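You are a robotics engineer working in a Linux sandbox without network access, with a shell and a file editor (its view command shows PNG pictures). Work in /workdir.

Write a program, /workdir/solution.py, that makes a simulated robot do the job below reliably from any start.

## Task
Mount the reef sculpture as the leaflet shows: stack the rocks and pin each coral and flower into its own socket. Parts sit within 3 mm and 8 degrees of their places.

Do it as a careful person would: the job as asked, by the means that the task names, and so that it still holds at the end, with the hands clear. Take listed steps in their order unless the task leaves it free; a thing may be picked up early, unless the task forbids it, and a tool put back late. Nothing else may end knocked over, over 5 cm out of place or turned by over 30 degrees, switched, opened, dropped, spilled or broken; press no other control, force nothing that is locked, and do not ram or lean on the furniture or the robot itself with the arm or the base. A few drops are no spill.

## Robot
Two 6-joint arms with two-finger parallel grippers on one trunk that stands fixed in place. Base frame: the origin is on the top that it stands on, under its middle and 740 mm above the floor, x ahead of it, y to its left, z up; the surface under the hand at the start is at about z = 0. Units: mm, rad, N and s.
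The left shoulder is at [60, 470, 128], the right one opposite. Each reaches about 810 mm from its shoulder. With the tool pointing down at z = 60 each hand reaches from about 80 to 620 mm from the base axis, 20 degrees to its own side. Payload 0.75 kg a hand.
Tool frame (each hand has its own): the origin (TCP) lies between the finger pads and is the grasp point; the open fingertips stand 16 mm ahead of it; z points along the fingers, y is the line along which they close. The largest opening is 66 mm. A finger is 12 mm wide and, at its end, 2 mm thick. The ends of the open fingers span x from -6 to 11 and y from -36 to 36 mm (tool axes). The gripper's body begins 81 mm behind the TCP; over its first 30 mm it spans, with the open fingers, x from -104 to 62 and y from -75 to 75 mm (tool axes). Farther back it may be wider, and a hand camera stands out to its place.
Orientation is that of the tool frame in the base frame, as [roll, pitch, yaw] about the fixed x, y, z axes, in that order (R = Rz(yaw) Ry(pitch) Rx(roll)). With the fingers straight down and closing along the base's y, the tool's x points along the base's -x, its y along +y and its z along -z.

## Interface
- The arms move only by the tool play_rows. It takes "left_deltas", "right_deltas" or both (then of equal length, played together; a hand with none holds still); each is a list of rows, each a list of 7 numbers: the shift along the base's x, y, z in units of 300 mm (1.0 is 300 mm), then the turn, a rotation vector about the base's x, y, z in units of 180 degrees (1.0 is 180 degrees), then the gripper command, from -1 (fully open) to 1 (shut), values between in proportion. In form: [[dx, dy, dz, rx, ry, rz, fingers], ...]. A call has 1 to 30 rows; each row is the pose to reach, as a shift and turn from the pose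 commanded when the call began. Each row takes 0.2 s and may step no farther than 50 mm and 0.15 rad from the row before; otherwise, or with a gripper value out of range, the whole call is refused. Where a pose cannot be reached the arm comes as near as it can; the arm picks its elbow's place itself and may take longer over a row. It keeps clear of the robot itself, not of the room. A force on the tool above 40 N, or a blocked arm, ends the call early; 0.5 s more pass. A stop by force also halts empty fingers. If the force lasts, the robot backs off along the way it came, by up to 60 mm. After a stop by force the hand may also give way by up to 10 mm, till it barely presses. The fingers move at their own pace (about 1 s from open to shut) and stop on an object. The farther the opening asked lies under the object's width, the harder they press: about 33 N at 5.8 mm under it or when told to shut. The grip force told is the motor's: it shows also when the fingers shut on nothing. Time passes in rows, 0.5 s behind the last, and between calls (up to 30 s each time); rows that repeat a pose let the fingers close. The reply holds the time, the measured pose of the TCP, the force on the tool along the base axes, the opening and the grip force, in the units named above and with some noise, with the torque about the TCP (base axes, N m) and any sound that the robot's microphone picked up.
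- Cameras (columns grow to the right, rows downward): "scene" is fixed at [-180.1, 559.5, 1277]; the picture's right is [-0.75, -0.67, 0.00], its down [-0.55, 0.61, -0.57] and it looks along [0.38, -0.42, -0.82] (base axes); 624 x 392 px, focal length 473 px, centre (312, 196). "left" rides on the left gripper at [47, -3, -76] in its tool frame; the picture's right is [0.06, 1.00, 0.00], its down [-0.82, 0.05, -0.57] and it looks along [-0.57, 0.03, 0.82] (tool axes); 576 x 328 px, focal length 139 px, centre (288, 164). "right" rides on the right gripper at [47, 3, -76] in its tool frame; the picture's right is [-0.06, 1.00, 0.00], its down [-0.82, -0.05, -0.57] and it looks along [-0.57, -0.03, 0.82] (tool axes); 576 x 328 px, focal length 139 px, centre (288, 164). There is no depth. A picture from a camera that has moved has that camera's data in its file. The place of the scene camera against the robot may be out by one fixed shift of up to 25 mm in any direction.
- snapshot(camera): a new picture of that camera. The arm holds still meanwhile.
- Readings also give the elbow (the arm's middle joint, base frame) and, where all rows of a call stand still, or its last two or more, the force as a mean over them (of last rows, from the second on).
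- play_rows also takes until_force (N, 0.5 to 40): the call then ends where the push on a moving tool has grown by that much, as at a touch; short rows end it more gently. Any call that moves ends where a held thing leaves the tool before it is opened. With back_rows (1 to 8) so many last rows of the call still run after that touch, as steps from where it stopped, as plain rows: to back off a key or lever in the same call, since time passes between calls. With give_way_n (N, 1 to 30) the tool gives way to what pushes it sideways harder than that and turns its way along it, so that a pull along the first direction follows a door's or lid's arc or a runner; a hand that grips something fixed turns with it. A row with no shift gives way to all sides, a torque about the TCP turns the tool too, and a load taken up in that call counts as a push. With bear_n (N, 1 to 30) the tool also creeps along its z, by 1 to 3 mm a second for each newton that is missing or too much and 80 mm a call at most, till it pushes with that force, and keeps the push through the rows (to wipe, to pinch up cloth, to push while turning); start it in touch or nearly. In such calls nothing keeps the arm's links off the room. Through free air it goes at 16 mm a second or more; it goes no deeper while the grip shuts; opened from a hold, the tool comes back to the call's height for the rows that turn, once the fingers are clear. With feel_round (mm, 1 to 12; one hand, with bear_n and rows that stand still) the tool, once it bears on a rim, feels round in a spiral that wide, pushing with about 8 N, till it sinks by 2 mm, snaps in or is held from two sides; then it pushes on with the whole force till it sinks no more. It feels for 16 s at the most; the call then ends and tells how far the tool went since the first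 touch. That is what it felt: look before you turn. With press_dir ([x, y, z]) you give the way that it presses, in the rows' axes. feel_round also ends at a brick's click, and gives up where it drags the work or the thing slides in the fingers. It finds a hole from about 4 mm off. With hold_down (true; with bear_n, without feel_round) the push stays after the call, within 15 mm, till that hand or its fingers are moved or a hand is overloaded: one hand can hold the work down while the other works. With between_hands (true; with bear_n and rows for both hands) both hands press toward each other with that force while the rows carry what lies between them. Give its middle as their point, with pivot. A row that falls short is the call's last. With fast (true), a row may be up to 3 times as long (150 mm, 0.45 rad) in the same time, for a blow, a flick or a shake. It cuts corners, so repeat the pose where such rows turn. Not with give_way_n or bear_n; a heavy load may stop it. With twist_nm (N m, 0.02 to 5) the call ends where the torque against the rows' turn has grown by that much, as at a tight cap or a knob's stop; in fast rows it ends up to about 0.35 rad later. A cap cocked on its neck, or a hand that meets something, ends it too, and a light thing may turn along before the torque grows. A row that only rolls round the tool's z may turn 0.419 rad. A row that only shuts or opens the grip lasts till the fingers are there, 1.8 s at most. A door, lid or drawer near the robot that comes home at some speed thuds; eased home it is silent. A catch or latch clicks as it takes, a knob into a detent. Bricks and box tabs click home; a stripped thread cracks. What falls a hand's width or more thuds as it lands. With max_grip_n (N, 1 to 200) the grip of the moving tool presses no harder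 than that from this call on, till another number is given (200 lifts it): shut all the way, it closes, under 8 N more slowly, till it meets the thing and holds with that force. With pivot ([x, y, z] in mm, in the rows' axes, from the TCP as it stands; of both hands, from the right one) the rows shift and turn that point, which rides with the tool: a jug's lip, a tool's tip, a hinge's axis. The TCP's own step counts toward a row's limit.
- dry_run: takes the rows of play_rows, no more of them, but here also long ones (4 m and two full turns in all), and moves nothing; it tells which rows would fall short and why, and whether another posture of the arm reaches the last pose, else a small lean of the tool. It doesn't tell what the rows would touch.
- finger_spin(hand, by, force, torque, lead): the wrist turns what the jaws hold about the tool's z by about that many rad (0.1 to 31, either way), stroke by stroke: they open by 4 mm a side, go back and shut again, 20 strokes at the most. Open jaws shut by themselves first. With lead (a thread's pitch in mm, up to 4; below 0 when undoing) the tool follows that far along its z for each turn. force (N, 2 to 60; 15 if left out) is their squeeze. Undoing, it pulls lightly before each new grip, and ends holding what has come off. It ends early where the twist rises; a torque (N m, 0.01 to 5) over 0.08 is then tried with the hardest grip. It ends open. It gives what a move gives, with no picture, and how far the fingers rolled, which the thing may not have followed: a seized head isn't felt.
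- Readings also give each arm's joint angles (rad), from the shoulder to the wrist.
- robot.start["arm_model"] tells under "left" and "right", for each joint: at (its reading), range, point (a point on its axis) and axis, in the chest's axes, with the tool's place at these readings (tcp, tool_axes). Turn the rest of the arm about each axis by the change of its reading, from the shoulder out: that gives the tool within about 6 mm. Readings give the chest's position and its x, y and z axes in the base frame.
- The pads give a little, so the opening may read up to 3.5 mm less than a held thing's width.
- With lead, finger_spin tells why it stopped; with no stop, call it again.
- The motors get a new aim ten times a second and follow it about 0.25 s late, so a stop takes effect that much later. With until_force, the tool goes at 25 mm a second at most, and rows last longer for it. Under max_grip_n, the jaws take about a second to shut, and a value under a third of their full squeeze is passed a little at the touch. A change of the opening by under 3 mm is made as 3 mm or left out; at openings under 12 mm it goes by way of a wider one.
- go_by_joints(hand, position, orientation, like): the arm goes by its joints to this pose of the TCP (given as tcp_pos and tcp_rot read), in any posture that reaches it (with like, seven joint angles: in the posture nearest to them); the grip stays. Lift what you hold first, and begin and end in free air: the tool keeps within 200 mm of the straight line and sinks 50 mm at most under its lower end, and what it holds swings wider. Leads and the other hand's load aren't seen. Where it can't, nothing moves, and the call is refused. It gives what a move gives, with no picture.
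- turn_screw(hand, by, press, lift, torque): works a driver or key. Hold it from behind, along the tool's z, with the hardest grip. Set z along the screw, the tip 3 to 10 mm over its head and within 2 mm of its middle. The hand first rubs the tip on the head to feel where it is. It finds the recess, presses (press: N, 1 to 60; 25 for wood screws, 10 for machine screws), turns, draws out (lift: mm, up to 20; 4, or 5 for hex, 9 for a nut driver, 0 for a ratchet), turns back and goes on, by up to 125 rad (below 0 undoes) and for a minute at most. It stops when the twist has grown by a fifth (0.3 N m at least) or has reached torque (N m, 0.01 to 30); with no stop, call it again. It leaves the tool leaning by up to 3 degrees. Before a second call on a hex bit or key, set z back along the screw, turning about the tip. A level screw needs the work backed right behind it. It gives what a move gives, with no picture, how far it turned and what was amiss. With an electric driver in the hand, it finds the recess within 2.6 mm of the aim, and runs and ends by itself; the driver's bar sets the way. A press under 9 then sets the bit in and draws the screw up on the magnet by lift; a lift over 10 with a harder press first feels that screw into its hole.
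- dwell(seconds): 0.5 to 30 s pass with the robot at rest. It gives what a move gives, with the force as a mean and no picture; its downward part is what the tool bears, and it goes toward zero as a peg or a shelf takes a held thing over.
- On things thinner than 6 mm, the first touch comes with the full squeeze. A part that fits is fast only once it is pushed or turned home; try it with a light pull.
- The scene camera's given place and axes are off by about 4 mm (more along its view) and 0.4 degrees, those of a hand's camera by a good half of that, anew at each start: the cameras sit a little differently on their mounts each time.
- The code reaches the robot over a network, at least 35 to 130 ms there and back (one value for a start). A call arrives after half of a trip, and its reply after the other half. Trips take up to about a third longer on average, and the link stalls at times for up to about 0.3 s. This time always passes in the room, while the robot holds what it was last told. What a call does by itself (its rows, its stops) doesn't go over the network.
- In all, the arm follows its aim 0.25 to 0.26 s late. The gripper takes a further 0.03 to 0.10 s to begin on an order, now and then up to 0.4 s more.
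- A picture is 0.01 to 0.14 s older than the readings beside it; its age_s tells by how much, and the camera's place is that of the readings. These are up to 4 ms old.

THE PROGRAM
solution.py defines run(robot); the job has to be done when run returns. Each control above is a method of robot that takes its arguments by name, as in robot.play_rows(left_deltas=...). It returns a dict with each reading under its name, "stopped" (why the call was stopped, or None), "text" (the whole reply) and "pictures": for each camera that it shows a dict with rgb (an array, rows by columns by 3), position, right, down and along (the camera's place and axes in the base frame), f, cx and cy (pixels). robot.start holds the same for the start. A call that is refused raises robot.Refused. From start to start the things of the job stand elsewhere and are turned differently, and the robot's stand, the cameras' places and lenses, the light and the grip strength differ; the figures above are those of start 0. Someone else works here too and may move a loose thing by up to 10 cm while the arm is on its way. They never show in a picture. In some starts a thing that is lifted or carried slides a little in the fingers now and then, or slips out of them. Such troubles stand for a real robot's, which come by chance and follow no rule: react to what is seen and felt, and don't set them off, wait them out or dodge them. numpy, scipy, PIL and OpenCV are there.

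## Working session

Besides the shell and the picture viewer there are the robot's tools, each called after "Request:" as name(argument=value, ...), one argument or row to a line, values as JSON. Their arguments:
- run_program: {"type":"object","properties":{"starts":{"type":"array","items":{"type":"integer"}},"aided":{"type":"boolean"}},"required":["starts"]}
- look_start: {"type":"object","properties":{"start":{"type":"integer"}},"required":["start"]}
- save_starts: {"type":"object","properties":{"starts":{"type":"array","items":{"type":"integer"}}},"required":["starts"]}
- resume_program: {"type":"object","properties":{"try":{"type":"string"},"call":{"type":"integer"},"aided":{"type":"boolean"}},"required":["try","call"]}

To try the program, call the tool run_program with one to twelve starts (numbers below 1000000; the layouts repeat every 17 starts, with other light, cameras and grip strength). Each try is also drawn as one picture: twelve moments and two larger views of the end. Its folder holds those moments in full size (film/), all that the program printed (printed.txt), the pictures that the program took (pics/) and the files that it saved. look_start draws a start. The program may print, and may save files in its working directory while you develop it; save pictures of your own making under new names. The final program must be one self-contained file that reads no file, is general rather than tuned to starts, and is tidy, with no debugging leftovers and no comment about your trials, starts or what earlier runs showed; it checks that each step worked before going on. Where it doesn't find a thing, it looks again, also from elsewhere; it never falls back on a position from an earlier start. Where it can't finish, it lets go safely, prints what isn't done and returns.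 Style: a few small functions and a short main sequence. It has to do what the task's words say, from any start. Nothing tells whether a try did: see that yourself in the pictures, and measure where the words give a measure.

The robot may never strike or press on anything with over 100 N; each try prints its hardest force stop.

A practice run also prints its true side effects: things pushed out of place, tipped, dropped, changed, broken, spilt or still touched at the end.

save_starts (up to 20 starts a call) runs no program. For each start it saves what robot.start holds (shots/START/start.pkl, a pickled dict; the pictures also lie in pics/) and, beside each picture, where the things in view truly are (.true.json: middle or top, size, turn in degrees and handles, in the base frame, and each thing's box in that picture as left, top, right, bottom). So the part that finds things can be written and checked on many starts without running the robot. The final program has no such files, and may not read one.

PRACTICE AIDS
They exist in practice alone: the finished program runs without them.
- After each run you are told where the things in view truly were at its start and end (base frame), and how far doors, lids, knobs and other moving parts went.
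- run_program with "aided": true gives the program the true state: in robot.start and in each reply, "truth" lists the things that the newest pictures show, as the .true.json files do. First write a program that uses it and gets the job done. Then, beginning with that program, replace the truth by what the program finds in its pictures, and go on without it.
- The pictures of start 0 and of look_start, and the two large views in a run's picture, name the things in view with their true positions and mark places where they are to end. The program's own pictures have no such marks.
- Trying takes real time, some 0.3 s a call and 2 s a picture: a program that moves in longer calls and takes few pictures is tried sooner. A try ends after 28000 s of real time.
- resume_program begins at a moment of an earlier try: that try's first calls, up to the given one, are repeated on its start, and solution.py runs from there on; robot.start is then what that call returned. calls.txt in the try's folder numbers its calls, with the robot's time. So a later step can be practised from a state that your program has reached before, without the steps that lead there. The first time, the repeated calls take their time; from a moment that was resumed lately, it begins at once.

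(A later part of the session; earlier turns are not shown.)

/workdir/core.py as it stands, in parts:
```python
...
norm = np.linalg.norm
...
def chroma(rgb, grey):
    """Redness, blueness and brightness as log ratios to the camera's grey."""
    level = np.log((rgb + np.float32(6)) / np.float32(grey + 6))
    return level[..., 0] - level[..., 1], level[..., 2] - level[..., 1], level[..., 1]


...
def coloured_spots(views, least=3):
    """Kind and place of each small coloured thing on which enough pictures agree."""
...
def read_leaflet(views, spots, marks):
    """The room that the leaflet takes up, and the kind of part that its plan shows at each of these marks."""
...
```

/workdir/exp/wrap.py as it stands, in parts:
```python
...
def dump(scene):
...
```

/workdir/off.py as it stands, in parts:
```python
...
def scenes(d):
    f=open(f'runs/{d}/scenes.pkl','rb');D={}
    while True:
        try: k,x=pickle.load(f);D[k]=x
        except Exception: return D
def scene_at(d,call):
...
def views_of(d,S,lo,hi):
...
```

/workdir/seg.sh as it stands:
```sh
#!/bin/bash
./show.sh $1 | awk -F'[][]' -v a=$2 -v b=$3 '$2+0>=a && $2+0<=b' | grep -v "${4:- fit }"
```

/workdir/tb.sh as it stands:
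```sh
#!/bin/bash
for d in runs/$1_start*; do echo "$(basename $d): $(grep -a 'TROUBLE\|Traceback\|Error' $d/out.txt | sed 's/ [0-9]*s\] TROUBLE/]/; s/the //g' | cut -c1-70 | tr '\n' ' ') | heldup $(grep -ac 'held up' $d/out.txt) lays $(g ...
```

Request:
run_program(
  starts=[36,38,42,48,49,60,53,55,59,65,66,56],
  aided=true,
)

```text
start 36: the program ran to its end; ended at 1251 s after 826 calls; force stops 0; side effects: none; picture: runs/024_start36/film.png
truly, at the start (base frame, mm): reef base middle [350.0, -40.0, 27.0], turned -90.0 degrees; middle rock middle [445.0, 250.0, 46.0], turned -84.0 degrees; peak rock middle [245.0, 185.0, 39.0], turned -90.0 degrees; pinned rose middle [264.0, -552.0, 17.0], turned 178.0 degrees; pinned tube sponge middle [157.0, 372.0, 25.0], turned -156.0 degrees; pinned dahlia middle [395.0, -340.0, 26.0], turned 114.0 degrees; pinned branch coral middle [305.0, 472.0, 20.0], turned -121.0 degrees; pinned lettuce coral middle [470.0, -415.0, 27.0], turned -58.0 degrees; pinned rose middle [536.0, -542.0, 17.0], turned -75.0 degrees; pinned tube sponge middle [585.0, -369.0, 25.0], turned 126.0 degrees; pinned dahlia middle [215.0, 436.0, 19.0], turned 109.0 degrees; pinned lettuce coral middle [245.0, 260.0, 27.0], turned 98.0 degrees; pinned branch coral middle [328.0, -515.0, 20.0], turned 94.0 degrees; pinned lettuce coral middle [201.0, -512.0, 20.0], turned 136.0 degrees; pinned rose middle [440.0, -548.0, 17.0], turned -142.0 degrees; pinned branch coral middle [398.0, 400.0, 10.0], turned 171.0 degrees
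truly, at the end (base frame, mm): reef base middle [350.0, -40.0, 27.0], turned -90.0 degrees; middle rock middle [350.0, -40.0, 68.0], turned -90.0 degrees; peak rock middle [350.0, -40.0, 94.0], turned -91.0 degrees; pinned rose middle [350.0, -103.0, 79.0], turned -64.0 degrees; pinned tube sponge middle [403.0, 50.0, 54.0], turned 164.0 degrees; pinned dahlia middle [395.0, -4.0, 81.0], turned 152.0 degrees; pinned branch coral middle [264.0, -6.0, 49.0], turned -132.0 degrees; pinned lettuce coral middle [306.0, -75.0, 82.0], turned -41.0 degrees; pinned rose middle [436.0, -6.0, 46.0], turned -57.0 degrees; pinned tube sponge middle [297.0, -130.0, 54.0], turned 174.0 degrees; pinned dahlia middle [350.0, 71.0, 48.0], turned -142.0 degrees; pinned lettuce coral middle [297.0, 50.0, 49.0], turned 57.0 degrees; pinned branch coral middle [403.0, -130.0, 49.0], turned 163.0 degrees; pinned lettuce coral middle [436.0, -74.0, 49.0], turned 155.0 degrees; pinned rose middle [264.0, -74.0, 46.0], turned -63.0 degrees; pinned branch coral middle [394.0, -76.0, 82.0], turned 19.0 degrees
[824 1245s] seated dahlia True [0.1 0.2 0.5]
[824 1245s]       covered [-4.1 -7.5 -9.8  0.  -6.9  0.  -0.7  3.4  2.1  0.   0. ] [0. 0. 0. 0. 0. 0. 0. 0. 0. 0. 0.]
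The sculpture is mounted.

start 38: the program ran to its end; ended at 1364 s after 885 calls; force stops 0; side effects: none; picture: runs/024_start38/film.png
truly, at the start (base frame, mm): reef base middle [350.0, 60.0, 27.0], turned -90.0 degrees; middle rock middle [445.0, 350.0, 46.0], turned -84.0 degrees; peak rock middle [245.0, 285.0, 39.0], turned -90.0 degrees; pinned rose middle [245.0, -315.0, 24.0], turned -121.0 degrees; pinned tube sponge middle [161.0, 382.0, 25.0], turned 33.0 degrees; pinned dahlia middle [406.0, -453.0, 19.0], turned -152.0 degrees; pinned branch coral middle [485.0, 506.0, 20.0], turned -7.0 degrees; pinned lettuce coral middle [641.0, -427.0, 20.0], turned -154.0 degrees; pinned rose middle [91.0, -340.0, 17.0], turned 165.0 degrees; pinned tube sponge middle [395.0, -165.0, 32.0], turned 67.0 degrees; pinned dahlia middle [297.0, 546.0, 19.0], turned 63.0 degrees; pinned lettuce coral middle [245.0, 360.0, 27.0], turned 98.0 degrees; pinned branch coral middle [504.0, -77.0, 20.0], turned -89.0 degrees; pinned lettuce coral middle [320.0, -315.0, 27.0], turned 20.0 degrees; pinned rose middle [98.0, -277.0, 17.0], turned -136.0 degrees; pinned branch coral middle [502.0, 181.0, 20.0], turned 143.0 degrees
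truly, at the end (base frame, mm): reef base middle [350.0, 60.0, 27.0], turned -90.0 degrees; middle rock middle [350.0, 60.0, 68.0], turned -90.0 degrees; peak rock middle [349.0, 60.0, 94.0], turned -90.0 degrees; pinned rose middle [436.0, 94.0, 46.0], turned 56.0 degrees; pinned tube sponge middle [403.0, 150.0, 54.0], turned -17.0 degrees; pinned dahlia middle [350.0, -51.0, 48.0], turned -133.0 degrees; pinned branch coral middle [264.0, 94.0, 49.0], turned -86.0 degrees; pinned lettuce coral middle [306.0, 23.0, 82.0], turned -105.0 degrees; pinned rose middle [264.0, 26.0, 46.0], turned -26.0 degrees; pinned tube sponge middle [297.0, -30.0, 54.0], turned 105.0 degrees; pinned dahlia middle [350.0, 171.0, 48.0], turned -29.0 degrees; pinned lettuce coral middle [297.0, 150.0, 49.0], turned 79.0 degrees; pinned branch coral middle [403.0, -30.0, 49.0], turned -59.0 degrees; pinned lettuce coral middle [435.0, 26.0, 49.0], turned -5.0 degrees; pinned rose middle [305.0, 95.0, 79.0], turned 14.0 degrees; pinned branch coral middle [394.0, 24.0, 82.0], turned 124.0 degrees
[883 1358s] seated dahlia True [-0.5  0.6  0.1]
[883 1358s]       covered [16.7  9.   0.   0.   0.  -9.8 -7.   0.  15.2  0.   0. ] [0. 0. 0. 0. 0. 0. 0. 0. 0. 0. 0.]
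The sculpture is mounted.

start 42: the program ran to its end; ended at 4388 s after 3325 calls; force stops 0; side effects: none; picture: runs/024_start42/film.png
truly, at the start (base frame, mm): reef base middle [350.0, 10.0, 27.0], turned -90.0 degrees; middle rock middle [445.0, 300.0, 46.0], turned -84.0 degrees; peak rock middle [245.0, 235.0, 39.0], turned -90.0 degrees; pinned rose middle [683.0, -308.0, 17.0], turned -80.0 degrees; pinned tube sponge middle [167.0, 365.0, 25.0], turned 145.0 degrees; pinned dahlia middle [395.0, -290.0, 26.0], turned 114.0 degrees; pinned branch coral middle [325.0, 310.0, 27.0], turned -43.0 degrees; pinned lettuce coral middle [625.0, -285.0, 20.0], turned -77.0 degrees; pinned rose middle [320.0, -290.0, 24.0], turned -27.0 degrees; pinned tube sponge middle [395.0, -215.0, 32.0], turned 67.0 degrees; pinned dahlia middle [412.0, 531.0, 19.0], turned -173.0 degrees; pinned lettuce coral middle [245.0, 310.0, 27.0], turned 98.0 degrees; pinned branch coral middle [499.0, -52.0, 20.0], turned 90.0 degrees; pinned lettuce coral middle [279.0, -520.0, 20.0], turned 32.0 degrees; pinned rose middle [185.0, -373.0, 17.0], turned -103.0 degrees; pinned branch coral middle [325.0, 385.0, 27.0], turned -90.0 degrees
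truly, at the end (base frame, mm): reef base middle [350.0, 10.0, 27.0], turned -90.0 degrees; middle rock middle [350.0, 11.0, 68.0], turned -89.0 degrees; peak rock middle [351.0, 11.0, 94.0], turned -88.0 degrees; pinned rose middle [436.0, 45.0, 46.0], turned -111.0 degrees; pinned tube sponge middle [403.0, 100.0, 54.0], turned -51.0 degrees; pinned dahlia middle [394.0, 47.0, 81.0], turned 125.0 degrees; pinned branch coral middle [395.0, -24.0, 82.0], turned -22.0 degrees; pinned lettuce coral middle [436.0, -24.0, 49.0], turned -106.0 degrees; pinned rose middle [306.0, 46.0, 79.0], turned -25.0 degrees; pinned tube sponge middle [351.0, 11.0, 124.0], turned 117.0 degrees; pinned dahlia middle [350.0, 121.0, 48.0], turned 86.0 degrees; pinned lettuce coral middle [298.0, 100.0, 49.0], turned 107.0 degrees; pinned branch coral middle [403.0, -80.0, 49.0], turned 110.0 degrees; pinned lettuce coral middle [307.0, -26.0, 82.0], turned 80.0 degrees; pinned rose middle [351.0, -53.0, 79.0], turned 137.0 degrees; pinned branch coral middle [265.0, 44.0, 49.0], turned -140.0 degrees
[3323 4383s] seated sponge False [-1.4 -5.9 -3.3]
[3323 4383s] TROUBLE a part is not in sight
Not mounted: sponge

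start 48: the program ran to its end; ended at 1652 s after 1060 calls; force stops 0; side effects: none; picture: runs/024_start48/film.png
truly, at the start (base frame, mm): reef base middle [350.0, -40.0, 27.0], turned -90.0 degrees; middle rock middle [445.0, 250.0, 46.0], turned -84.0 degrees; peak rock middle [245.0, 185.0, 39.0], turned -90.0 degrees; pinned rose middle [170.0, -392.0, 17.0], turned -25.0 degrees; pinned tube sponge middle [114.0, 322.0, 25.0], turned -171.0 degrees; pinned dahlia middle [395.0, -340.0, 26.0], turned 114.0 degrees; pinned branch coral middle [219.0, 400.0, 10.0], turned 56.0 degrees; pinned lettuce coral middle [621.0, -307.0, 20.0], turned -89.0 degrees; pinned rose middle [502.0, -206.0, 17.0], turned 92.0 degrees; pinned tube sponge middle [540.0, -408.0, 11.0], turned 75.0 degrees; pinned dahlia middle [325.0, 185.0, 26.0], turned 4.0 degrees; pinned lettuce coral middle [245.0, 260.0, 27.0], turned 98.0 degrees; pinned branch coral middle [469.0, -540.0, 20.0], turned -167.0 degrees; pinned lettuce coral middle [226.0, -504.0, 20.0], turned 1.0 degrees; pinned rose middle [245.0, -340.0, 24.0], turned -168.0 degrees; pinned branch coral middle [426.0, 519.0, 20.0], turned 126.0 degrees
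truly, at the end (base frame, mm): reef base middle [350.0, -40.0, 27.0], turned -90.0 degrees; middle rock middle [351.0, -40.0, 68.0], turned -90.0 degrees; peak rock middle [351.0, -40.0, 94.0], turned -93.0 degrees; pinned rose middle [264.0, -74.0, 46.0], turned -130.0 degrees; pinned tube sponge middle [403.0, 50.0, 54.0], turned 18.0 degrees; pinned dahlia middle [395.0, -4.0, 81.0], turned 134.0 degrees; pinned branch coral middle [394.0, -76.0, 82.0], turned 86.0 degrees; pinned lettuce coral middle [436.0, -74.0, 49.0], turned 2.0 degrees; pinned rose middle [307.0, -4.0, 79.0], turned 12.0 degrees; pinned tube sponge middle [297.0, -130.0, 54.0], turned 155.0 degrees; pinned dahlia middle [350.0, 71.0, 48.0], turned -27.0 degrees; pinned lettuce coral middle [297.0, 50.0, 49.0], turned 57.0 degrees; pinned branch coral middle [403.0, -130.0, 49.0], turned -26.0 degrees; pinned lettuce coral middle [306.0, -75.0, 82.0], turned -149.0 degrees; pinned rose middle [435.0, -6.0, 46.0], turned 173.0 degrees; pinned branch coral middle [265.0, -6.0, 49.0], turned 45.0 degrees
[1058 1645s] seated dahlia True [1.2 0.1 0.4]
[1058 1645s]       covered [ 6.5 -3.3  0.  -6.2  0.   0.  -1.2  0.  -3.1] [0. 0. 0. 0. 0. 0. 0. 0. 0.]
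The sculpture is mounted.

start 49: the program ran to its end; ended at 1752 s after 1121 calls; force stops 0; side effects: none; picture: runs/024_start49/film.png
truly, at the start (base frame, mm): reef base middle [350.0, -40.0, 27.0], turned -90.0 degrees; middle rock middle [445.0, 250.0, 46.0], turned -84.0 degrees; peak rock middle [245.0, 185.0, 39.0], turned -90.0 degrees; pinned rose middle [331.0, -522.0, 17.0], turned 67.0 degrees; pinned dahlia middle [395.0, -340.0, 26.0], turned 114.0 degrees; pinned branch coral middle [325.0, 260.0, 27.0], turned -43.0 degrees; pinned lettuce coral middle [547.0, -539.0, 20.0], turned -174.0 degrees; pinned rose middle [61.0, -326.0, 17.0], turned 84.0 degrees; pinned tube sponge middle [626.0, -326.0, 25.0], turned -24.0 degrees; pinned dahlia middle [325.0, 185.0, 26.0], turned 4.0 degrees; pinned lettuce coral middle [128.0, 338.0, 20.0], turned 97.0 degrees; pinned branch coral middle [292.0, -534.0, 10.0], turned -104.0 degrees; pinned lettuce coral middle [582.0, -407.0, 20.0], turned -124.0 degrees; pinned rose middle [184.0, -285.0, 17.0], turned 149.0 degrees; pinned branch coral middle [362.0, 433.0, 20.0], turned -14.0 degrees; pinned dahlia middle [470.0, -340.0, 26.0], turned -105.0 degrees
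truly, at the end (base frame, mm): reef base middle [350.0, -40.0, 27.0], turned -90.0 degrees; middle rock middle [350.0, -41.0, 68.0], turned -90.0 degrees; peak rock middle [349.0, -41.0, 94.0], turned -108.0 degrees; pinned rose middle [265.0, -74.0, 46.0], turned -21.0 degrees; pinned tube sponge middle [403.0, 50.0, 54.0], turned -20.0 degrees; pinned dahlia middle [394.0, -5.0, 81.0], turned 163.0 degrees; pinned branch coral middle [393.0, -77.0, 82.0], turned -74.0 degrees; pinned lettuce coral middle [306.0, -77.0, 82.0], turned -84.0 degrees; pinned rose middle [435.0, -6.0, 46.0], turned -145.0 degrees; pinned tube sponge middle [297.0, -130.0, 54.0], turned -5.0 degrees; pinned dahlia middle [350.0, 71.0, 48.0], turned -35.0 degrees; pinned lettuce coral middle [297.0, 50.0, 49.0], turned -53.0 degrees; pinned branch coral middle [403.0, -130.0, 49.0], turned 111.0 degrees; pinned lettuce coral middle [435.0, -75.0, 49.0], turned 45.0 degrees; pinned rose middle [305.0, -5.0, 79.0], turned -22.0 degrees; pinned branch coral middle [264.0, -6.0, 49.0], turned -84.0 degrees
[1119 1744s] seated dahlia True [ 0.2 -1.   0.6]
[1119 1744s]       covered [10.1 -6.3  0.  -2.9  0.   0.  11.2  0.9 -5.3] [0. 0. 0. 0. 0. 0. 0. 0. 0.]
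The sculpture is mounted.

start 60: the program ran to its end; ended at 1379 s after 911 calls; force stops 0; side effects: none; picture: runs/024_start60/film.png
truly, at the start (base frame, mm): reef base middle [350.0, -40.0, 27.0], turned -90.0 degrees; middle rock middle [445.0, 250.0, 46.0], turned -84.0 degrees; peak rock middle [245.0, 185.0, 39.0], turned -90.0 degrees; pinned rose middle [245.0, -415.0, 24.0], turned -121.0 degrees; pinned tube sponge middle [165.0, 292.0, 25.0], turned 11.0 degrees; pinned dahlia middle [610.0, -293.0, 19.0], turned 51.0 degrees; pinned branch coral middle [325.0, 260.0, 27.0], turned -43.0 degrees; pinned lettuce coral middle [586.0, -362.0, 20.0], turned 13.0 degrees; pinned rose middle [320.0, -340.0, 24.0], turned -27.0 degrees; pinned tube sponge middle [395.0, -265.0, 32.0], turned 67.0 degrees; pinned dahlia middle [252.0, 493.0, 12.0], turned 84.0 degrees; pinned lettuce coral middle [245.0, 260.0, 27.0], turned 98.0 degrees; pinned branch coral middle [502.0, -179.0, 20.0], turned -103.0 degrees; pinned lettuce coral middle [397.0, -545.0, 20.0], turned -100.0 degrees; pinned rose middle [123.0, -301.0, 17.0], turned 132.0 degrees; pinned branch coral middle [325.0, 335.0, 27.0], turned -90.0 degrees
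truly, at the end (base frame, mm): reef base middle [350.0, -40.0, 27.0], turned -90.0 degrees; middle rock middle [350.0, -39.0, 68.0], turned -89.0 degrees; peak rock middle [351.0, -40.0, 94.0], turned -89.0 degrees; pinned rose middle [265.0, -74.0, 46.0], turned 106.0 degrees; pinned tube sponge middle [403.0, 50.0, 54.0], turned -101.0 degrees; pinned dahlia middle [394.0, -3.0, 81.0], turned -121.0 degrees; pinned branch coral middle [395.0, -74.0, 82.0], turned -73.0 degrees; pinned lettuce coral middle [436.0, -74.0, 49.0], turned 112.0 degrees; pinned rose middle [435.0, -6.0, 46.0], turned -47.0 degrees; pinned tube sponge middle [297.0, -130.0, 54.0], turned 87.0 degrees; pinned dahlia middle [350.0, 71.0, 48.0], turned 86.0 degrees; pinned lettuce coral middle [297.0, 50.0, 49.0], turned 57.0 degrees; pinned branch coral middle [403.0, -130.0, 49.0], turned -74.0 degrees; pinned lettuce coral middle [307.0, -76.0, 82.0], turned -72.0 degrees; pinned rose middle [306.0, -4.0, 79.0], turned -78.0 degrees; pinned branch coral middle [265.0, -6.0, 49.0], turned -141.0 degrees
[909 1372s] seated dahlia True [-0.6  0.6  0.9]
[909 1372s]       covered [ 5.2 -9.8 -2.4  0.   0.  -5.4  0.  -6.5 14.2  2.8  0.  -5.8] [0. 0. 0. 0. 0. 0. 0. 0. 0. 0. 0. 0.]
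The sculpture is mounted.

start 53: the program ran to its end; ended at 1376 s after 847 calls; force stops 0; side effects: none; picture: runs/024_start53/film.png
truly, at the start (base frame, mm): reef base middle [350.0, -40.0, 27.0], turned -90.0 degrees; middle rock middle [445.0, 250.0, 46.0], turned -84.0 degrees; peak rock middle [245.0, 185.0, 39.0], turned -90.0 degrees; pinned rose middle [264.0, -552.0, 17.0], turned 178.0 degrees; pinned tube sponge middle [157.0, 372.0, 25.0], turned -156.0 degrees; pinned dahlia middle [395.0, -340.0, 26.0], turned 114.0 degrees; pinned branch coral middle [305.0, 472.0, 20.0], turned -121.0 degrees; pinned lettuce coral middle [470.0, -415.0, 27.0], turned -58.0 degrees; pinned rose middle [536.0, -542.0, 17.0], turned -75.0 degrees; pinned tube sponge middle [585.0, -369.0, 25.0], turned 126.0 degrees; pinned dahlia middle [215.0, 436.0, 19.0], turned 109.0 degrees; pinned lettuce coral middle [245.0, 260.0, 27.0], turned 98.0 degrees; pinned branch coral middle [328.0, -515.0, 20.0], turned 94.0 degrees; pinned lettuce coral middle [201.0, -512.0, 20.0], turned 136.0 degrees; pinned rose middle [440.0, -548.0, 17.0], turned -142.0 degrees; pinned branch coral middle [398.0, 400.0, 10.0], turned 171.0 degrees
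truly, at the end (base frame, mm): reef base middle [350.0, -40.0, 27.0], turned -90.0 degrees; middle rock middle [350.0, -39.0, 68.0], turned -90.0 degrees; peak rock middle [350.0, -39.0, 94.0], turned -91.0 degrees; pinned rose middle [351.0, -103.0, 79.0], turned -64.0 degrees; pinned tube sponge middle [403.0, 50.0, 54.0], turned 154.0 degrees; pinned dahlia middle [394.0, -3.0, 81.0], turned 153.0 degrees; pinned branch coral middle [264.0, -6.0, 49.0], turned -132.0 degrees; pinned lettuce coral middle [306.0, -76.0, 82.0], turned -40.0 degrees; pinned rose middle [436.0, -5.0, 46.0], turned -56.0 degrees; pinned tube sponge middle [297.0, -130.0, 54.0], turned 175.0 degrees; pinned dahlia middle [350.0, 71.0, 48.0], turned -71.0 degrees; pinned lettuce coral middle [297.0, 50.0, 49.0], turned 57.0 degrees; pinned branch coral middle [403.0, -130.0, 49.0], turned 154.0 degrees; pinned lettuce coral middle [436.0, -74.0, 49.0], turned 156.0 degrees; pinned rose middle [264.0, -74.0, 46.0], turned -63.0 degrees; pinned branch coral middle [394.0, -75.0, 82.0], turned 20.0 degrees
[845 1369s] seated dahlia True [0.3 0.1 0.6]
[845 1369s]       covered [-9.2 -9.8 -9.8  0.   0.  -9.6  0.   8.8 -9.6  0.  -7.5  0.   0. ] [0. 0. 0. 0. 0. 0. 0. 0. 0. 0. 0. 0. 0.]
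The sculpture is mounted.

start 55: the program ran to its end; ended at 1320 s after 853 calls; force stops 0; side effects: none; picture: runs/024_start55/film.png
truly, at the start (base frame, mm): reef base middle [350.0, 60.0, 27.0], turned -90.0 degrees; middle rock middle [445.0, 350.0, 46.0], turned -84.0 degrees; peak rock middle [245.0, 285.0, 39.0], turned -90.0 degrees; pinned rose middle [245.0, -315.0, 24.0], turned -121.0 degrees; pinned tube sponge middle [161.0, 382.0, 25.0], turned 33.0 degrees; pinned dahlia middle [406.0, -453.0, 19.0], turned -152.0 degrees; pinned branch coral middle [485.0, 506.0, 20.0], turned -7.0 degrees; pinned lettuce coral middle [641.0, -427.0, 20.0], turned -154.0 degrees; pinned rose middle [91.0, -340.0, 17.0], turned 165.0 degrees; pinned tube sponge middle [395.0, -165.0, 32.0], turned 67.0 degrees; pinned dahlia middle [297.0, 546.0, 19.0], turned 63.0 degrees; pinned lettuce coral middle [245.0, 360.0, 27.0], turned 98.0 degrees; pinned branch coral middle [504.0, -77.0, 20.0], turned -89.0 degrees; pinned lettuce coral middle [320.0, -315.0, 27.0], turned 20.0 degrees; pinned rose middle [98.0, -277.0, 17.0], turned -136.0 degrees; pinned branch coral middle [502.0, 181.0, 20.0], turned 143.0 degrees
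truly, at the end (base frame, mm): reef base middle [350.0, 60.0, 27.0], turned -90.0 degrees; middle rock middle [350.0, 61.0, 68.0], turned -91.0 degrees; peak rock middle [349.0, 61.0, 94.0], turned -90.0 degrees; pinned rose middle [436.0, 95.0, 46.0], turned 55.0 degrees; pinned tube sponge middle [403.0, 149.0, 54.0], turned -17.0 degrees; pinned dahlia middle [350.0, -51.0, 48.0], turned -134.0 degrees; pinned branch coral middle [264.0, 95.0, 49.0], turned -86.0 degrees; pinned lettuce coral middle [305.0, 25.0, 82.0], turned -123.0 degrees; pinned rose middle [264.0, 25.0, 46.0], turned -25.0 degrees; pinned tube sponge middle [351.0, 124.0, 87.0], turned 56.0 degrees; pinned dahlia middle [350.0, 171.0, 48.0], turned -26.0 degrees; pinned lettuce coral middle [297.0, 150.0, 49.0], turned 80.0 degrees; pinned branch coral middle [403.0, -30.0, 49.0], turned -59.0 degrees; pinned lettuce coral middle [436.0, 26.0, 49.0], turned -21.0 degrees; pinned rose middle [307.0, 97.0, 79.0], turned 14.0 degrees; pinned branch coral middle [393.0, 24.0, 82.0], turned 123.0 degrees
[851 1314s] seated dahlia True [0.4 1.1 0.3]
[851 1314s]       covered [ 7.  -2.1  0.   0.   0.   0.   0.  -8.1  3.9  0.1 -9.4  0. ] [0. 0. 0. 0. 0. 0. 0. 0. 0. 0. 0. 0.]
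The sculpture is mounted.

start 59: the program ran to its end; ended at 1386 s after 851 calls; force stops 0; side effects: none; picture: runs/024_start59/film.png
truly, at the start (base frame, mm): reef base middle [350.0, 10.0, 27.0], turned -90.0 degrees; middle rock middle [445.0, 300.0, 46.0], turned -84.0 degrees; peak rock middle [245.0, 235.0, 39.0], turned -90.0 degrees; pinned rose middle [683.0, -308.0, 17.0], turned -80.0 degrees; pinned tube sponge middle [167.0, 365.0, 25.0], turned 145.0 degrees; pinned dahlia middle [395.0, -290.0, 26.0], turned 114.0 degrees; pinned branch coral middle [325.0, 310.0, 27.0], turned -43.0 degrees; pinned lettuce coral middle [625.0, -285.0, 20.0], turned -77.0 degrees; pinned rose middle [320.0, -290.0, 24.0], turned -27.0 degrees; pinned tube sponge middle [395.0, -215.0, 32.0], turned 67.0 degrees; pinned dahlia middle [412.0, 531.0, 19.0], turned -173.0 degrees; pinned lettuce coral middle [245.0, 310.0, 27.0], turned 98.0 degrees; pinned branch coral middle [499.0, -52.0, 20.0], turned 90.0 degrees; pinned lettuce coral middle [279.0, -520.0, 20.0], turned 32.0 degrees; pinned rose middle [185.0, -373.0, 17.0], turned -103.0 degrees; pinned branch coral middle [325.0, 385.0, 27.0], turned -90.0 degrees
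truly, at the end (base frame, mm): reef base middle [350.0, 10.0, 27.0], turned -90.0 degrees; middle rock middle [350.0, 11.0, 68.0], turned -90.0 degrees; peak rock middle [349.0, 10.0, 94.0], turned -90.0 degrees; pinned rose middle [436.0, 45.0, 46.0], turned 5.0 degrees; pinned tube sponge middle [403.0, 100.0, 54.0], turned -115.0 degrees; pinned dahlia middle [393.0, 46.0, 81.0], turned 116.0 degrees; pinned branch coral middle [394.0, -25.0, 82.0], turned -24.0 degrees; pinned lettuce coral middle [435.0, -24.0, 49.0], turned -98.0 degrees; pinned rose middle [306.0, 46.0, 79.0], turned -97.0 degrees; pinned tube sponge middle [350.0, 74.0, 87.0], turned 78.0 degrees; pinned dahlia middle [350.0, 121.0, 48.0], turned 77.0 degrees; pinned lettuce coral middle [297.0, 100.0, 49.0], turned 76.0 degrees; pinned branch coral middle [403.0, -80.0, 49.0], turned 109.0 degrees; pinned lettuce coral middle [306.0, -25.0, 82.0], turned 80.0 degrees; pinned rose middle [349.0, -53.0, 79.0], turned 127.0 degrees; pinned branch coral middle [264.0, 44.0, 49.0], turned -141.0 degrees
[849 1380s] seated dahlia True [ 0.3 -0.   0.2]
[849 1380s]       covered [-3.5 -4.   0.  11.7  0.   9.7 -5.7  0.   2.3 17.4  3. ] [0. 0. 0. 0. 0. 0. 0. 0. 0. 0. 0.]
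The sculpture is mounted.

start 65: the program ran to its end; ended at 1677 s after 1067 calls; force stops 0; side effects: none; picture: runs/024_start65/film.png
truly, at the start (base frame, mm): reef base middle [350.0, -40.0, 27.0], turned -90.0 degrees; middle rock middle [445.0, 250.0, 46.0], turned -84.0 degrees; peak rock middle [245.0, 185.0, 39.0], turned -90.0 degrees; pinned rose middle [170.0, -392.0, 17.0], turned -25.0 degrees; pinned tube sponge middle [114.0, 322.0, 25.0], turned -171.0 degrees; pinned dahlia middle [395.0, -340.0, 26.0], turned 114.0 degrees; pinned branch coral middle [219.0, 400.0, 10.0], turned 56.0 degrees; pinned lettuce coral middle [621.0, -307.0, 20.0], turned -89.0 degrees; pinned rose middle [502.0, -206.0, 17.0], turned 92.0 degrees; pinned tube sponge middle [540.0, -408.0, 11.0], turned 75.0 degrees; pinned dahlia middle [325.0, 185.0, 26.0], turned 4.0 degrees; pinned lettuce coral middle [245.0, 260.0, 27.0], turned 98.0 degrees; pinned branch coral middle [469.0, -540.0, 20.0], turned -167.0 degrees; pinned lettuce coral middle [226.0, -504.0, 20.0], turned 1.0 degrees; pinned rose middle [245.0, -340.0, 24.0], turned -168.0 degrees; pinned branch coral middle [426.0, 519.0, 20.0], turned 126.0 degrees
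truly, at the end (base frame, mm): reef base middle [350.0, -40.0, 27.0], turned -90.0 degrees; middle rock middle [350.0, -40.0, 68.0], turned -89.0 degrees; peak rock middle [351.0, -40.0, 94.0], turned -90.0 degrees; pinned rose middle [265.0, -74.0, 46.0], turned -105.0 degrees; pinned tube sponge middle [403.0, 50.0, 54.0], turned 18.0 degrees; pinned dahlia middle [394.0, -4.0, 81.0], turned 144.0 degrees; pinned branch coral middle [395.0, -75.0, 82.0], turned -55.0 degrees; pinned lettuce coral middle [436.0, -74.0, 49.0], turned -142.0 degrees; pinned rose middle [306.0, -4.0, 79.0], turned 24.0 degrees; pinned tube sponge middle [297.0, -130.0, 54.0], turned 155.0 degrees; pinned dahlia middle [350.0, 71.0, 48.0], turned -27.0 degrees; pinned lettuce coral middle [298.0, 50.0, 49.0], turned 57.0 degrees; pinned branch coral middle [403.0, -130.0, 49.0], turned -22.0 degrees; pinned lettuce coral middle [307.0, -76.0, 82.0], turned -135.0 degrees; pinned rose middle [436.0, -6.0, 46.0], turned 173.0 degrees; pinned branch coral middle [265.0, -6.0, 49.0], turned 45.0 degrees
[1064 1668s] seated dahlia True [-0.6  0.9  0.4]
[1064 1668s]       covered [-9.3 18.3  0.   0.   0.  -9.7 -8.5  0.   0.   0. ] [0. 0. 0. 0. 0. 0. 0. 0. 0. 0.]
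The sculpture is mounted.

start 66: the program ran to its end; ended at 1513 s after 994 calls; force stops 0; side effects: none; picture: runs/024_start66/film.png
truly, at the start (base frame, mm): reef base middle [350.0, -40.0, 27.0], turned -90.0 degrees; middle rock middle [445.0, 250.0, 46.0], turned -84.0 degrees; peak rock middle [245.0, 185.0, 39.0], turned -90.0 degrees; pinned rose middle [331.0, -522.0, 17.0], turned 67.0 degrees; pinned tube sponge middle [245.0, 335.0, 32.0], turned 51.0 degrees; pinned dahlia middle [395.0, -340.0, 26.0], turned 114.0 degrees; pinned branch coral middle [325.0, 260.0, 27.0], turned -43.0 degrees; pinned lettuce coral middle [547.0, -539.0, 20.0], turned -174.0 degrees; pinned rose middle [61.0, -326.0, 17.0], turned 84.0 degrees; pinned tube sponge middle [626.0, -326.0, 25.0], turned -24.0 degrees; pinned dahlia middle [325.0, 185.0, 26.0], turned 4.0 degrees; pinned lettuce coral middle [128.0, 338.0, 20.0], turned 97.0 degrees; pinned branch coral middle [292.0, -534.0, 10.0], turned -104.0 degrees; pinned lettuce coral middle [582.0, -407.0, 20.0], turned -124.0 degrees; pinned rose middle [184.0, -285.0, 17.0], turned 149.0 degrees; pinned branch coral middle [362.0, 433.0, 20.0], turned -14.0 degrees
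truly, at the end (base frame, mm): reef base middle [350.0, -40.0, 27.0], turned -90.0 degrees; middle rock middle [350.0, -39.0, 68.0], turned -90.0 degrees; peak rock middle [350.0, -40.0, 94.0], turned -90.0 degrees; pinned rose middle [265.0, -74.0, 46.0], turned -171.0 degrees; pinned tube sponge middle [403.0, 50.0, 54.0], turned -30.0 degrees; pinned dahlia middle [394.0, -4.0, 81.0], turned 153.0 degrees; pinned branch coral middle [394.0, -75.0, 82.0], turned -75.0 degrees; pinned lettuce coral middle [306.0, -75.0, 82.0], turned -94.0 degrees; pinned rose middle [435.0, -6.0, 46.0], turned -160.0 degrees; pinned tube sponge middle [297.0, -130.0, 54.0], turned -4.0 degrees; pinned dahlia middle [350.0, 71.0, 48.0], turned -36.0 degrees; pinned lettuce coral middle [297.0, 50.0, 49.0], turned -114.0 degrees; pinned branch coral middle [403.0, -130.0, 49.0], turned 110.0 degrees; pinned lettuce coral middle [436.0, -74.0, 49.0], turned 39.0 degrees; pinned rose middle [306.0, -3.0, 79.0], turned -30.0 degrees; pinned branch coral middle [264.0, -6.0, 49.0], turned -85.0 degrees
[992 1505s] seated dahlia True [-0.1 -0.7  0.2]
[992 1505s]       covered [ 0.8 -9.1  0.   5.7  0.   0.   6.   0.  -0.5] [0. 0. 0. 0. 0. 0. 0. 0. 0.]
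The sculpture is mounted.

start 56: the program ran to its end; ended at 1384 s after 900 calls; force stops 0; side effects: none; picture: runs/024_start56/film.png
truly, at the start (base frame, mm): reef base middle [350.0, 60.0, 27.0], turned -90.0 degrees; middle rock middle [445.0, 350.0, 46.0], turned -84.0 degrees; peak rock middle [245.0, 285.0, 39.0], turned -90.0 degrees; pinned rose middle [208.0, -409.0, 17.0], turned -102.0 degrees; pinned tube sponge middle [245.0, 435.0, 32.0], turned 51.0 degrees; pinned dahlia middle [438.0, -432.0, 19.0], turned -156.0 degrees; pinned branch coral middle [350.0, 545.0, 20.0], turned 177.0 degrees; pinned lettuce coral middle [470.0, -315.0, 27.0], turned -58.0 degrees; pinned rose middle [320.0, -240.0, 24.0], turned -27.0 degrees; pinned tube sponge middle [633.0, -347.0, 25.0], turned 4.0 degrees; pinned dahlia middle [325.0, 285.0, 26.0], turned 4.0 degrees; pinned lettuce coral middle [245.0, 360.0, 27.0], turned 98.0 degrees; pinned branch coral middle [356.0, -419.0, 20.0], turned 170.0 degrees; pinned lettuce coral middle [615.0, -233.0, 20.0], turned 125.0 degrees; pinned rose middle [101.0, -308.0, 17.0], turned -141.0 degrees; pinned dahlia middle [286.0, -414.0, 19.0], turned -23.0 degrees
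truly, at the end (base frame, mm): reef base middle [350.0, 60.0, 27.0], turned -90.0 degrees; middle rock middle [350.0, 60.0, 68.0], turned -89.0 degrees; peak rock middle [350.0, 61.0, 94.0], turned -89.0 degrees; pinned rose middle [351.0, -4.0, 79.0], turned 149.0 degrees; pinned tube sponge middle [403.0, 150.0, 54.0], turned -158.0 degrees; pinned dahlia middle [350.0, -51.0, 48.0], turned -136.0 degrees; pinned branch coral middle [264.0, 94.0, 49.0], turned 89.0 degrees; pinned lettuce coral middle [307.0, 24.0, 82.0], turned -38.0 degrees; pinned rose middle [306.0, 95.0, 79.0], turned -95.0 degrees; pinned tube sponge middle [297.0, -30.0, 54.0], turned 44.0 degrees; pinned dahlia middle [350.0, 171.0, 48.0], turned -27.0 degrees; pinned lettuce coral middle [297.0, 150.0, 49.0], turned 79.0 degrees; pinned branch coral middle [403.0, -30.0, 49.0], turned -161.0 degrees; pinned lettuce coral middle [435.0, 26.0, 49.0], turned 85.0 degrees; pinned rose middle [436.0, 94.0, 46.0], turned -125.0 degrees; pinned branch coral middle [394.0, 25.0, 82.0], turned 5.0 degrees
[898 1377s] seated dahlia True [-0.3  0.3 -0.3]
[898 1377s]       covered [12.2 -0.9  0.   0.   0.   0.   0.  -9.8  5.2 -9.6] [0. 0. 0. 0. 0. 0. 0. 0. 0. 0.]
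The sculpture is mounted.
```

```bash
cd /workdir; export OMP_NUM_THREADS=1 OPENBLAS_NUM_THREADS=1; ./tb.sh 024 | cut -c1-420; ./seg.sh 024_start42 0 101 | cut -c1-140 | head -50; cat src/45_leaflet.py
```

```text
024_start36:  | heldup 0 lays 0 short 0
024_start38:  | heldup 0 lays 2 short 0
024_start42: [349] dahlia is not where it was [582] dahlia does not sit right [1138] a part is not in sight [1243] a part is not in sight [1347] a part is not in sight [1451] a part is not in sight [1555] a part is not in sight [1659] a part is not in sight [1763] a part is not in sight [1867] a part is not in sight [1971] a part is not in sight [2075] a part is not in sight [2179] a part is not in sight [2283] a par
024_start48: [150] peak rock is not where it was  | heldup 4 lays 2 short 0
024_start49: [147] peak rock is not where it was [647] rose does not sit right  | heldup 1 lays 1 short 0
024_start53:  | heldup 1 lays 0 short 0
024_start55:  | heldup 0 lays 1 short 0
024_start56:  | heldup 0 lays 2 short 0
024_start59:  | heldup 0 lays 1 short 0
024_start60:  | heldup 4 lays 1 short 0
024_start65: [221] frill is not where it was [344] place of frill is not where it was  | heldup 0 lays 3 short 0
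024_start66: [191] rose is not where it was  | heldup 0 lays 2 short 0
[100] [85.6 34.3] ['rose', 'rose', 'rose', 'lily']
[100] dropped
[100] dropped
[100] dropped
[100] ===== middle rock base [ 0. 0. 32.8]
Not mounted: sponge
# ---------------------------------------------------------------- the boards and the leaflet

BOARD_HALF = np.array([164.0, 120.0])


def board_tint(rgb, grey):
    red, blue, light = chroma(rgb, grey)
    return np.clip(0.75 * red + 0.66 * blue - 0.1 * light, -0.06, 0.14)


def board_rim(*steps):
    """Points along a board's edge, at each of these steps outward."""
    edge = np.array([(s, t, 0) for t in np.linspace(-0.9, 0.9, 19) for s in (-1, 1)])
    edge = np.vstack([edge, edge[:, [1, 0, 2]]])
    return np.vstack([edge * np.r_[BOARD_HALF, 0] + np.trunc(edge) * step for step in steps])


def find_boards(views, furniture):
    """The two boards that hold the kit: rectangles darker and redder than the table, with a sharp upper edge."""
    plane = table_map(BOARD_TOP, 3.0)
    score = cv2.blur(overhead(views, plane, board_tint), (3, 3))
    score = np.clip(score - np.percentile(score, 30), 0, 0.07)
    for solid in furniture:
        score[solid.gap(plane) < 30] = 0
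    boards = []
    for _ in range(2):
        contrast, place, axes = best_layout(score, plane, board_rim(-60, -10, -4, 4, 10), np.arange(-45, 45, 1.5) * DEG,
                                            np.repeat([1, 1, 1, -1, -1], len(board_rim(0))))
        if contrast < 0.008:
            raise Trouble("a board is not in sight")
        near = grid(place, abs(axes[:2, :2]) @ BOARD_HALF + 20, 1.0)
        shade = cv2.GaussianBlur(overhead(views, near, lambda rgb, grey: chroma(rgb, grey)[2]), (0, 0), 1.0)
        _, place, axes = best_layout(np.minimum(np.hypot(*np.gradient(shade)), 0.06), near, board_rim(0),
                                     heading(axes[:, 0]) + np.arange(-4, 4, 0.4) * DEG)
        note("board", contrast, place, heading(axes[:, 0]) / DEG)  #D
        boards.append(Solid(place, axes, BOARD_HALF, BOARD_TOP))
        score[boards[-1].gap(plane - UP) < 0] = 0
    return boards


def disc_kind(rgb, grey):
    """The kind of part that a disc of the leaflet stands for."""
    red, blue, _ = (np.median(c) for c in chroma(rgb, grey))
    if np.hypot(red, blue) < 0.12:
        return "lily"
    hues = {"rose": 25, "coral": -5, "dahlia": -78, "frill": -145, "sponge": 135}
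    return max(hues, key=lambda kind: np.cos(hues[kind] * DEG - np.arctan2(blue, red)))


def read_leaflet(views, spots, marks):
    """The room that the leaflet takes up, and the kind of part that its plan shows at each of these marks."""
    discs = np.array([place for kind, place, _ in spots if place[2] > 70 and kind != "lily"])
    if len(discs) < 8:
        raise Trouble("the leaflet is not in sight")
    centre = np.median(discs, 0)
    x, y, z = (discs - centre).T
    shift, skew, lean = adjust(lambda p: (x - 30 * p[0] - p[1] * y - p[2] * z) / 3, 3, 10)
    normal = unit(np.array([-1, skew, lean]))
    left = unit(np.cross(normal, UP))
    axes = np.column_stack([np.cross(left, normal), left, normal])
    sheet = grid(0, (170, 280), 2.0) @ axes.T + centre + [30 * shift, 0, 0]
    pictures = [(view, *view.sample(sheet)) for view in views if unit(view.eye - centre) @ normal > 0.6]
    colourful = sum(seen * ramp(np.hypot(*chroma(rgb, view.arm.grey)[:2]), 0.1, 0.3) for view, rgb, seen in pictures)
    colourful = cv2.blur(colourful / np.maximum(sum(seen for _, _, seen in pictures), 1), (9, 9))
    signs = np.where(marks.any(1), 1, -1)
    between = (marks[:, None] + marks)[np.triu(abs(norm(marks[:, None] - marks, axis=2) - 66) < 8)] / 2
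    _, centre, _ = best_layout(colourful, sheet, np.vstack([marks, between]), [0.0], np.r_[signs, [-1] * len(between)])
    kinds = []
    for mark in marks:
        disc = (np.c_[AROUND, 0 * AROUND[:, 0]][None] * 13 + mark) @ axes.T + centre
        shown = sorted(((norm(v.eye - disc[0, 0]), v, *v.sample(disc)) for v, _, _ in pictures), key=lambda s: s[0])
        votes = [disc_kind(rgb, view.arm.grey) for _, view, rgb, seen in shown if seen.all()][:5]
        if not votes:
            raise Trouble("a part of the leaflet is not in sight")
        kinds.append(max(votes, key=votes.count))
        note(mark[:2], votes) if len(set(votes)) > 1 else None  #D
    note("leaflet", centre, normal, "".join(k[0] for k in kinds))  #D
    middle = centre - 70 * left
    return [Solid(middle + 3 * axes[:, 0] + 2 * normal, axes, (155, 214), 170)], kinds
```

```bash
cd /workdir; export OMP_NUM_THREADS=1 OPENBLAS_NUM_THREADS=1; head -32 runs/024_start42/out.txt | cut -c1-150; grep -ah "leaflet" runs/02[1-4]*/out.txt | sed 's/.*\] //' | sort | uniq -c; grep -a "=====\|TROUBLE\|seated.*False\|lay " runs/024_start42/out.txt | head -50 | cut -c1-120
```

```text
[100 106s] base [0.29] [357.3  12.2  42. ] [ 0.  -0.   0.4] 10
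[100 106s] [85.6 34.3] ['rose', 'rose', 'rose', 'lily']
[100 106s] leaflet [613.9  75.9 123.8] [-0.9 -0.   0.5] rcsfddcsfrfrrscds
[100 106s] base [0.29] [357.3  12.2  42. ] [ 0.  -0.   0.4] 10
[100 106s] board 0.03 [ 369. -288.   20.] 0.4
[100 106s] board 0.02 [365. 312.  20.] -0.0
[100 106s] middle rock [0.29] [450.4 302.8  52.9] [-0.  -0.   6.5] 6
[100 106s] peak rock [0.3] [250.7 236.6  57.1] [0. 0. 0.] 1
[100 106s] lily [546.5 621.1 -26.9] 0 0 0.0
[100 106s]    dropped
[100 106s] lily [ 666.8 -561.4    2.3] 54 -125 0.08
[100 106s]    dropped
[100 106s] sponge [170.6 365.2  -0.4] 0 44 0.72
[100 106s] coral [506.8 -49.5  -0.1] 0 -169 0.73
[100 106s] dahlia [ 536.9 -445.6    0.1] 0 141 0.78
[100 106s] lily [ 328.7 -213.3    6.9] 0 76 0.79
[100 106s]    dropped
[100 106s] sponge [ 404.4 -460.1   -0. ] 0 136 0.8
[100 106s] coral [330.4 387.2   7. ] 0 11 0.8
[100 106s] coral [329.8 312.2   7. ] 0 67 0.8
[100 106s] dahlia [ 404.1 -288.3    6.8] 0 170 0.81
[100 106s] dahlia [415.6 533.9  -0.2] 0 147 0.85
[100 106s] frill [ 290. -519.   -0.] 0 -53 0.88
[100 106s] sponge [ 403.5 -212.6    6.9] 0 -132 0.89
[100 106s] rose [ 693.1 -303.6   -0.2] 0 -32 0.89
[100 106s] rose [ 195.5 -371.4    0. ] 0 19 0.91
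[100 106s] rose [ 594.9 -359.3   -0.1] 0 25 0.91
[100 106s] rose [ 329.3 -287.3    6.9] 0 146 0.92
[100 106s] frill [ 635.1 -280.7   -0.1] 0 59 0.92
[100 106s] frill [250.6 311.6   7.1] 0 -123 0.92
[100 106s] ===== middle rock base [ 0.   0.  32.8]
[107 147s] examined middle rock True [450.2 302.8  53.1] 0 2
     47 rcsfddcsfrfrrscdl
      1 rcsfddcsfrfrrscds
[100 106s] ===== middle rock base [ 0.   0.  32.8]
[138 188s] ===== peak rock middle rock [ 0.  0. 37.]
[176 240s] ===== rose base [ 85.6  34.3 -13. ]
[197 275s] lay 4.19 [176.8 138.4   2.5] [ 0.1 -0.8  0.5]
[205 293s] ===== rose base [ 85.6  34.3 -13. ]
[239 350s] ===== frill base [ 85.6 -34.3 -13. ]
[273 404s] ===== coral base [ 52.9 -90.  -13. ]
[307 452s] ===== sponge base [ 52.9  90.  -13. ]
[342 504s] ===== dahlia base [   0. -111.  -13.]
[349 518s] TROUBLE the dahlia is not where it was
[449 630s] ===== dahlia base [   0. -111.  -13.]
[467 679s] lay 4.88 [ 203.8 -121.3   22.4] [-0.2  1.  -0.2]
[475 697s] ===== dahlia base [   0. -111.  -13.]
[582 842s] TROUBLE the dahlia does not sit right
[682 955s] ===== dahlia base [   0. -111.  -13.]
[700 999s] lay 6.35 [136.8 -98.4   2.5] [0.1 0.8 0.5]
[709 1016s] ===== dahlia base [   0. -111.  -13.]
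[749 1079s] ===== dahlia base [  0. 111. -13.]
[786 1134s] ===== frill base [-52.9  90.  -13. ]
[818 1181s] ===== sponge base [-52.9 -90.  -13. ]
[855 1236s] ===== rose base [-85.6 -34.3 -13. ]
[890 1288s] ===== coral base [-85.6  34.3 -13. ]
[926 1341s] ===== coral middle rock [ 43.8 -35.8 -13. ]
[961 1389s] ===== dahlia middle rock [ 43.8  35.8 -13. ]
[996 1442s] ===== rose middle rock [  0.  -64.1 -13. ]
[1031 1498s] ===== rose middle rock [-43.8  35.8 -13. ]
[1068 1553s] ===== frill middle rock [-43.8 -35.8 -13. ]
[1100 1602s] ===== sponge peak rock [  0.   0. -13.]
[1138 1658s] TROUBLE a part is not in sight
[1243 1789s] seated sponge False [-1.5 -6.1 -3.6]
[1243 1789s] TROUBLE a part is not in sight
[1347 1918s] seated sponge False [-1.3 -6.2 -3.3]
[1347 1918s] TROUBLE a part is not in sight
[1451 2048s] seated sponge False [-1.3 -6.  -3.3]
[1451 2048s] TROUBLE a part is not in sight
[1555 2178s] seated sponge False [-1.4 -6.  -3.5]
[1555 2178s] TROUBLE a part is not in sight
[1659 2304s] seated sponge False [-1.6 -5.9 -3.5]
[1659 2304s] TROUBLE a part is not in sight
[1763 2433s] seated sponge False [-1.3 -6.3 -3.6]
[1763 2433s] TROUBLE a part is not in sight
[1867 2559s] seated sponge False [-1.3 -6.1 -3.4]
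[1867 2559s] TROUBLE a part is not in sight
[1971 2686s] seated sponge False [-1.5 -6.2 -3.4]
[1971 2686s] TROUBLE a part is not in sight
[2075 2817s] seated sponge False [-1.4 -5.9 -3.5]
[2075 2817s] TROUBLE a part is not in sight
[2179 2949s] seated sponge False [-1.4 -6.1 -3.4]
[2179 2949s] TROUBLE a part is not in sight
[2283 3081s] seated sponge False [-1.5 -6.  -3.7]
```

```bash
cd /workdir; export OMP_NUM_THREADS=1 OPENBLAS_NUM_THREADS=1; cat > l2.py <<'E'
from off import *
import glob,core
from multiprocessing import Pool
core.note=lambda *a:0
def one(d):
    c=min(scenes(d));S=scene_at(d,c);V=list(views_of(d,S,0,c).values());rec=[];old=core.disc_kind
    def spy(rgb,grey):
        rec.append([np.median(x) for x in chroma(rgb,grey)]);return old(rgb,grey)
    core.disc_kind=spy;out=[]
    marks=np.array([s for r in S.rocks for s in r.sockets]);oldmax=max
    def mymax(*a,**k):
        if k.get('key') and getattr(k['key'],'__name__','')=='count': out.append(np.array(rec));rec.clear()
        return oldmax(*a,**k)
    core.max=mymax
    read_leaflet(V,coloured_spots(V),marks);core.disc_kind=old;del core.max
    return d,out
if __name__=='__main__':
    ds=sorted(os.path.basename(p) for r in sys.argv[1:] for p in glob.glob(f'runs/{r}_start*'))
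    R=Pool(4).map(one,ds);pickle.dump(R,open('v/l2.pkl','wb'))
    for k in 'rcsfdl':
        X=np.vstack([x[:5] for d,o in R for x,c in zip(o,'rcsfddcsfrfrrscdl') if c==k]);M=np.array([np.median(x[:5],0) for d,o in R for x,c in zip(o,'rcsfddcsfrfrrscdl') if c==k])
        print(k,len(X),'single p1/50/99',*np.percentile(X[:,:2],[1,50,99],axis=0),'| median min/max',M[:,:2].min(0),M[:,:2].max(0), 'hue',np.percentile(np.degrees(np.arctan2(M[:,1],M[:,0])),[0,50,100]),'sat',np.percentile(norm(M[:,:2],axis=1),[0,50,100]),'views',min(len(x) for d,o in R for x,c in zip(o,'rcsfddcsfrfrrscdl') if c==k))
    print([o[-1] for d,o in R if d=='024_start42'])
E
time python3 l2.py 021 022 023 024
```

```text
r 883 single p1/50/99 [0.12 0.1 ] [0.28 0.13] [0.36 0.17] | median min/max [0.09 0.1 ] [0.36 0.16] hue [20.12 25.02 54.31] sat [0.16 0.3  0.39] views 3
c 642 single p1/50/99 [ 0.29 -0.06] [ 0.56 -0.  ] [0.88 0.03] | median min/max [ 0.3  -0.06] [0.84 0.02] hue [-4.27 -0.17  3.7 ] sat [0.3  0.55 0.84] views 3
s 642 single p1/50/99 [-0.48  0.21] [-0.23  0.35] [-0.12  0.52] | median min/max [-0.43  0.22] [-0.13  0.5 ] hue [116.33 123.92 131.87] sat [0.26 0.42 0.66] views 3
f 670 single p1/50/99 [-0.45 -0.36] [-0.35 -0.3 ] [-0.25 -0.22] | median min/max [-0.44 -0.35] [-0.29 -0.24] hue [-143.6  -140.05 -134.42] sat [0.37 0.46 0.56] views 3
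d 617 single p1/50/99 [-0.01 -0.8 ] [ 0.13 -0.54] [ 0.17 -0.28] | median min/max [-0.01 -0.74] [ 0.18 -0.32] hue [-92.12 -77.28 -71.68] sat [0.32 0.55 0.76] views 2
l 233 single p1/50/99 [-0.09  0.02] [-0.02  0.04] [-0.    0.13] | median min/max [-0.07  0.02] [-0.01  0.13] hue [ 96.2  118.22 131.05] sat [0.03 0.05 0.14] views 4
[array([[-0.06,  0.1 ,  0.15],
       [-0.09,  0.13,  0.25],
       [-0.07,  0.12,  0.18],
       [-0.07,  0.14,  0.24]], dtype=float32)]
real	1m31.489s
user	2m35.257s
sys	0m24.357s
```

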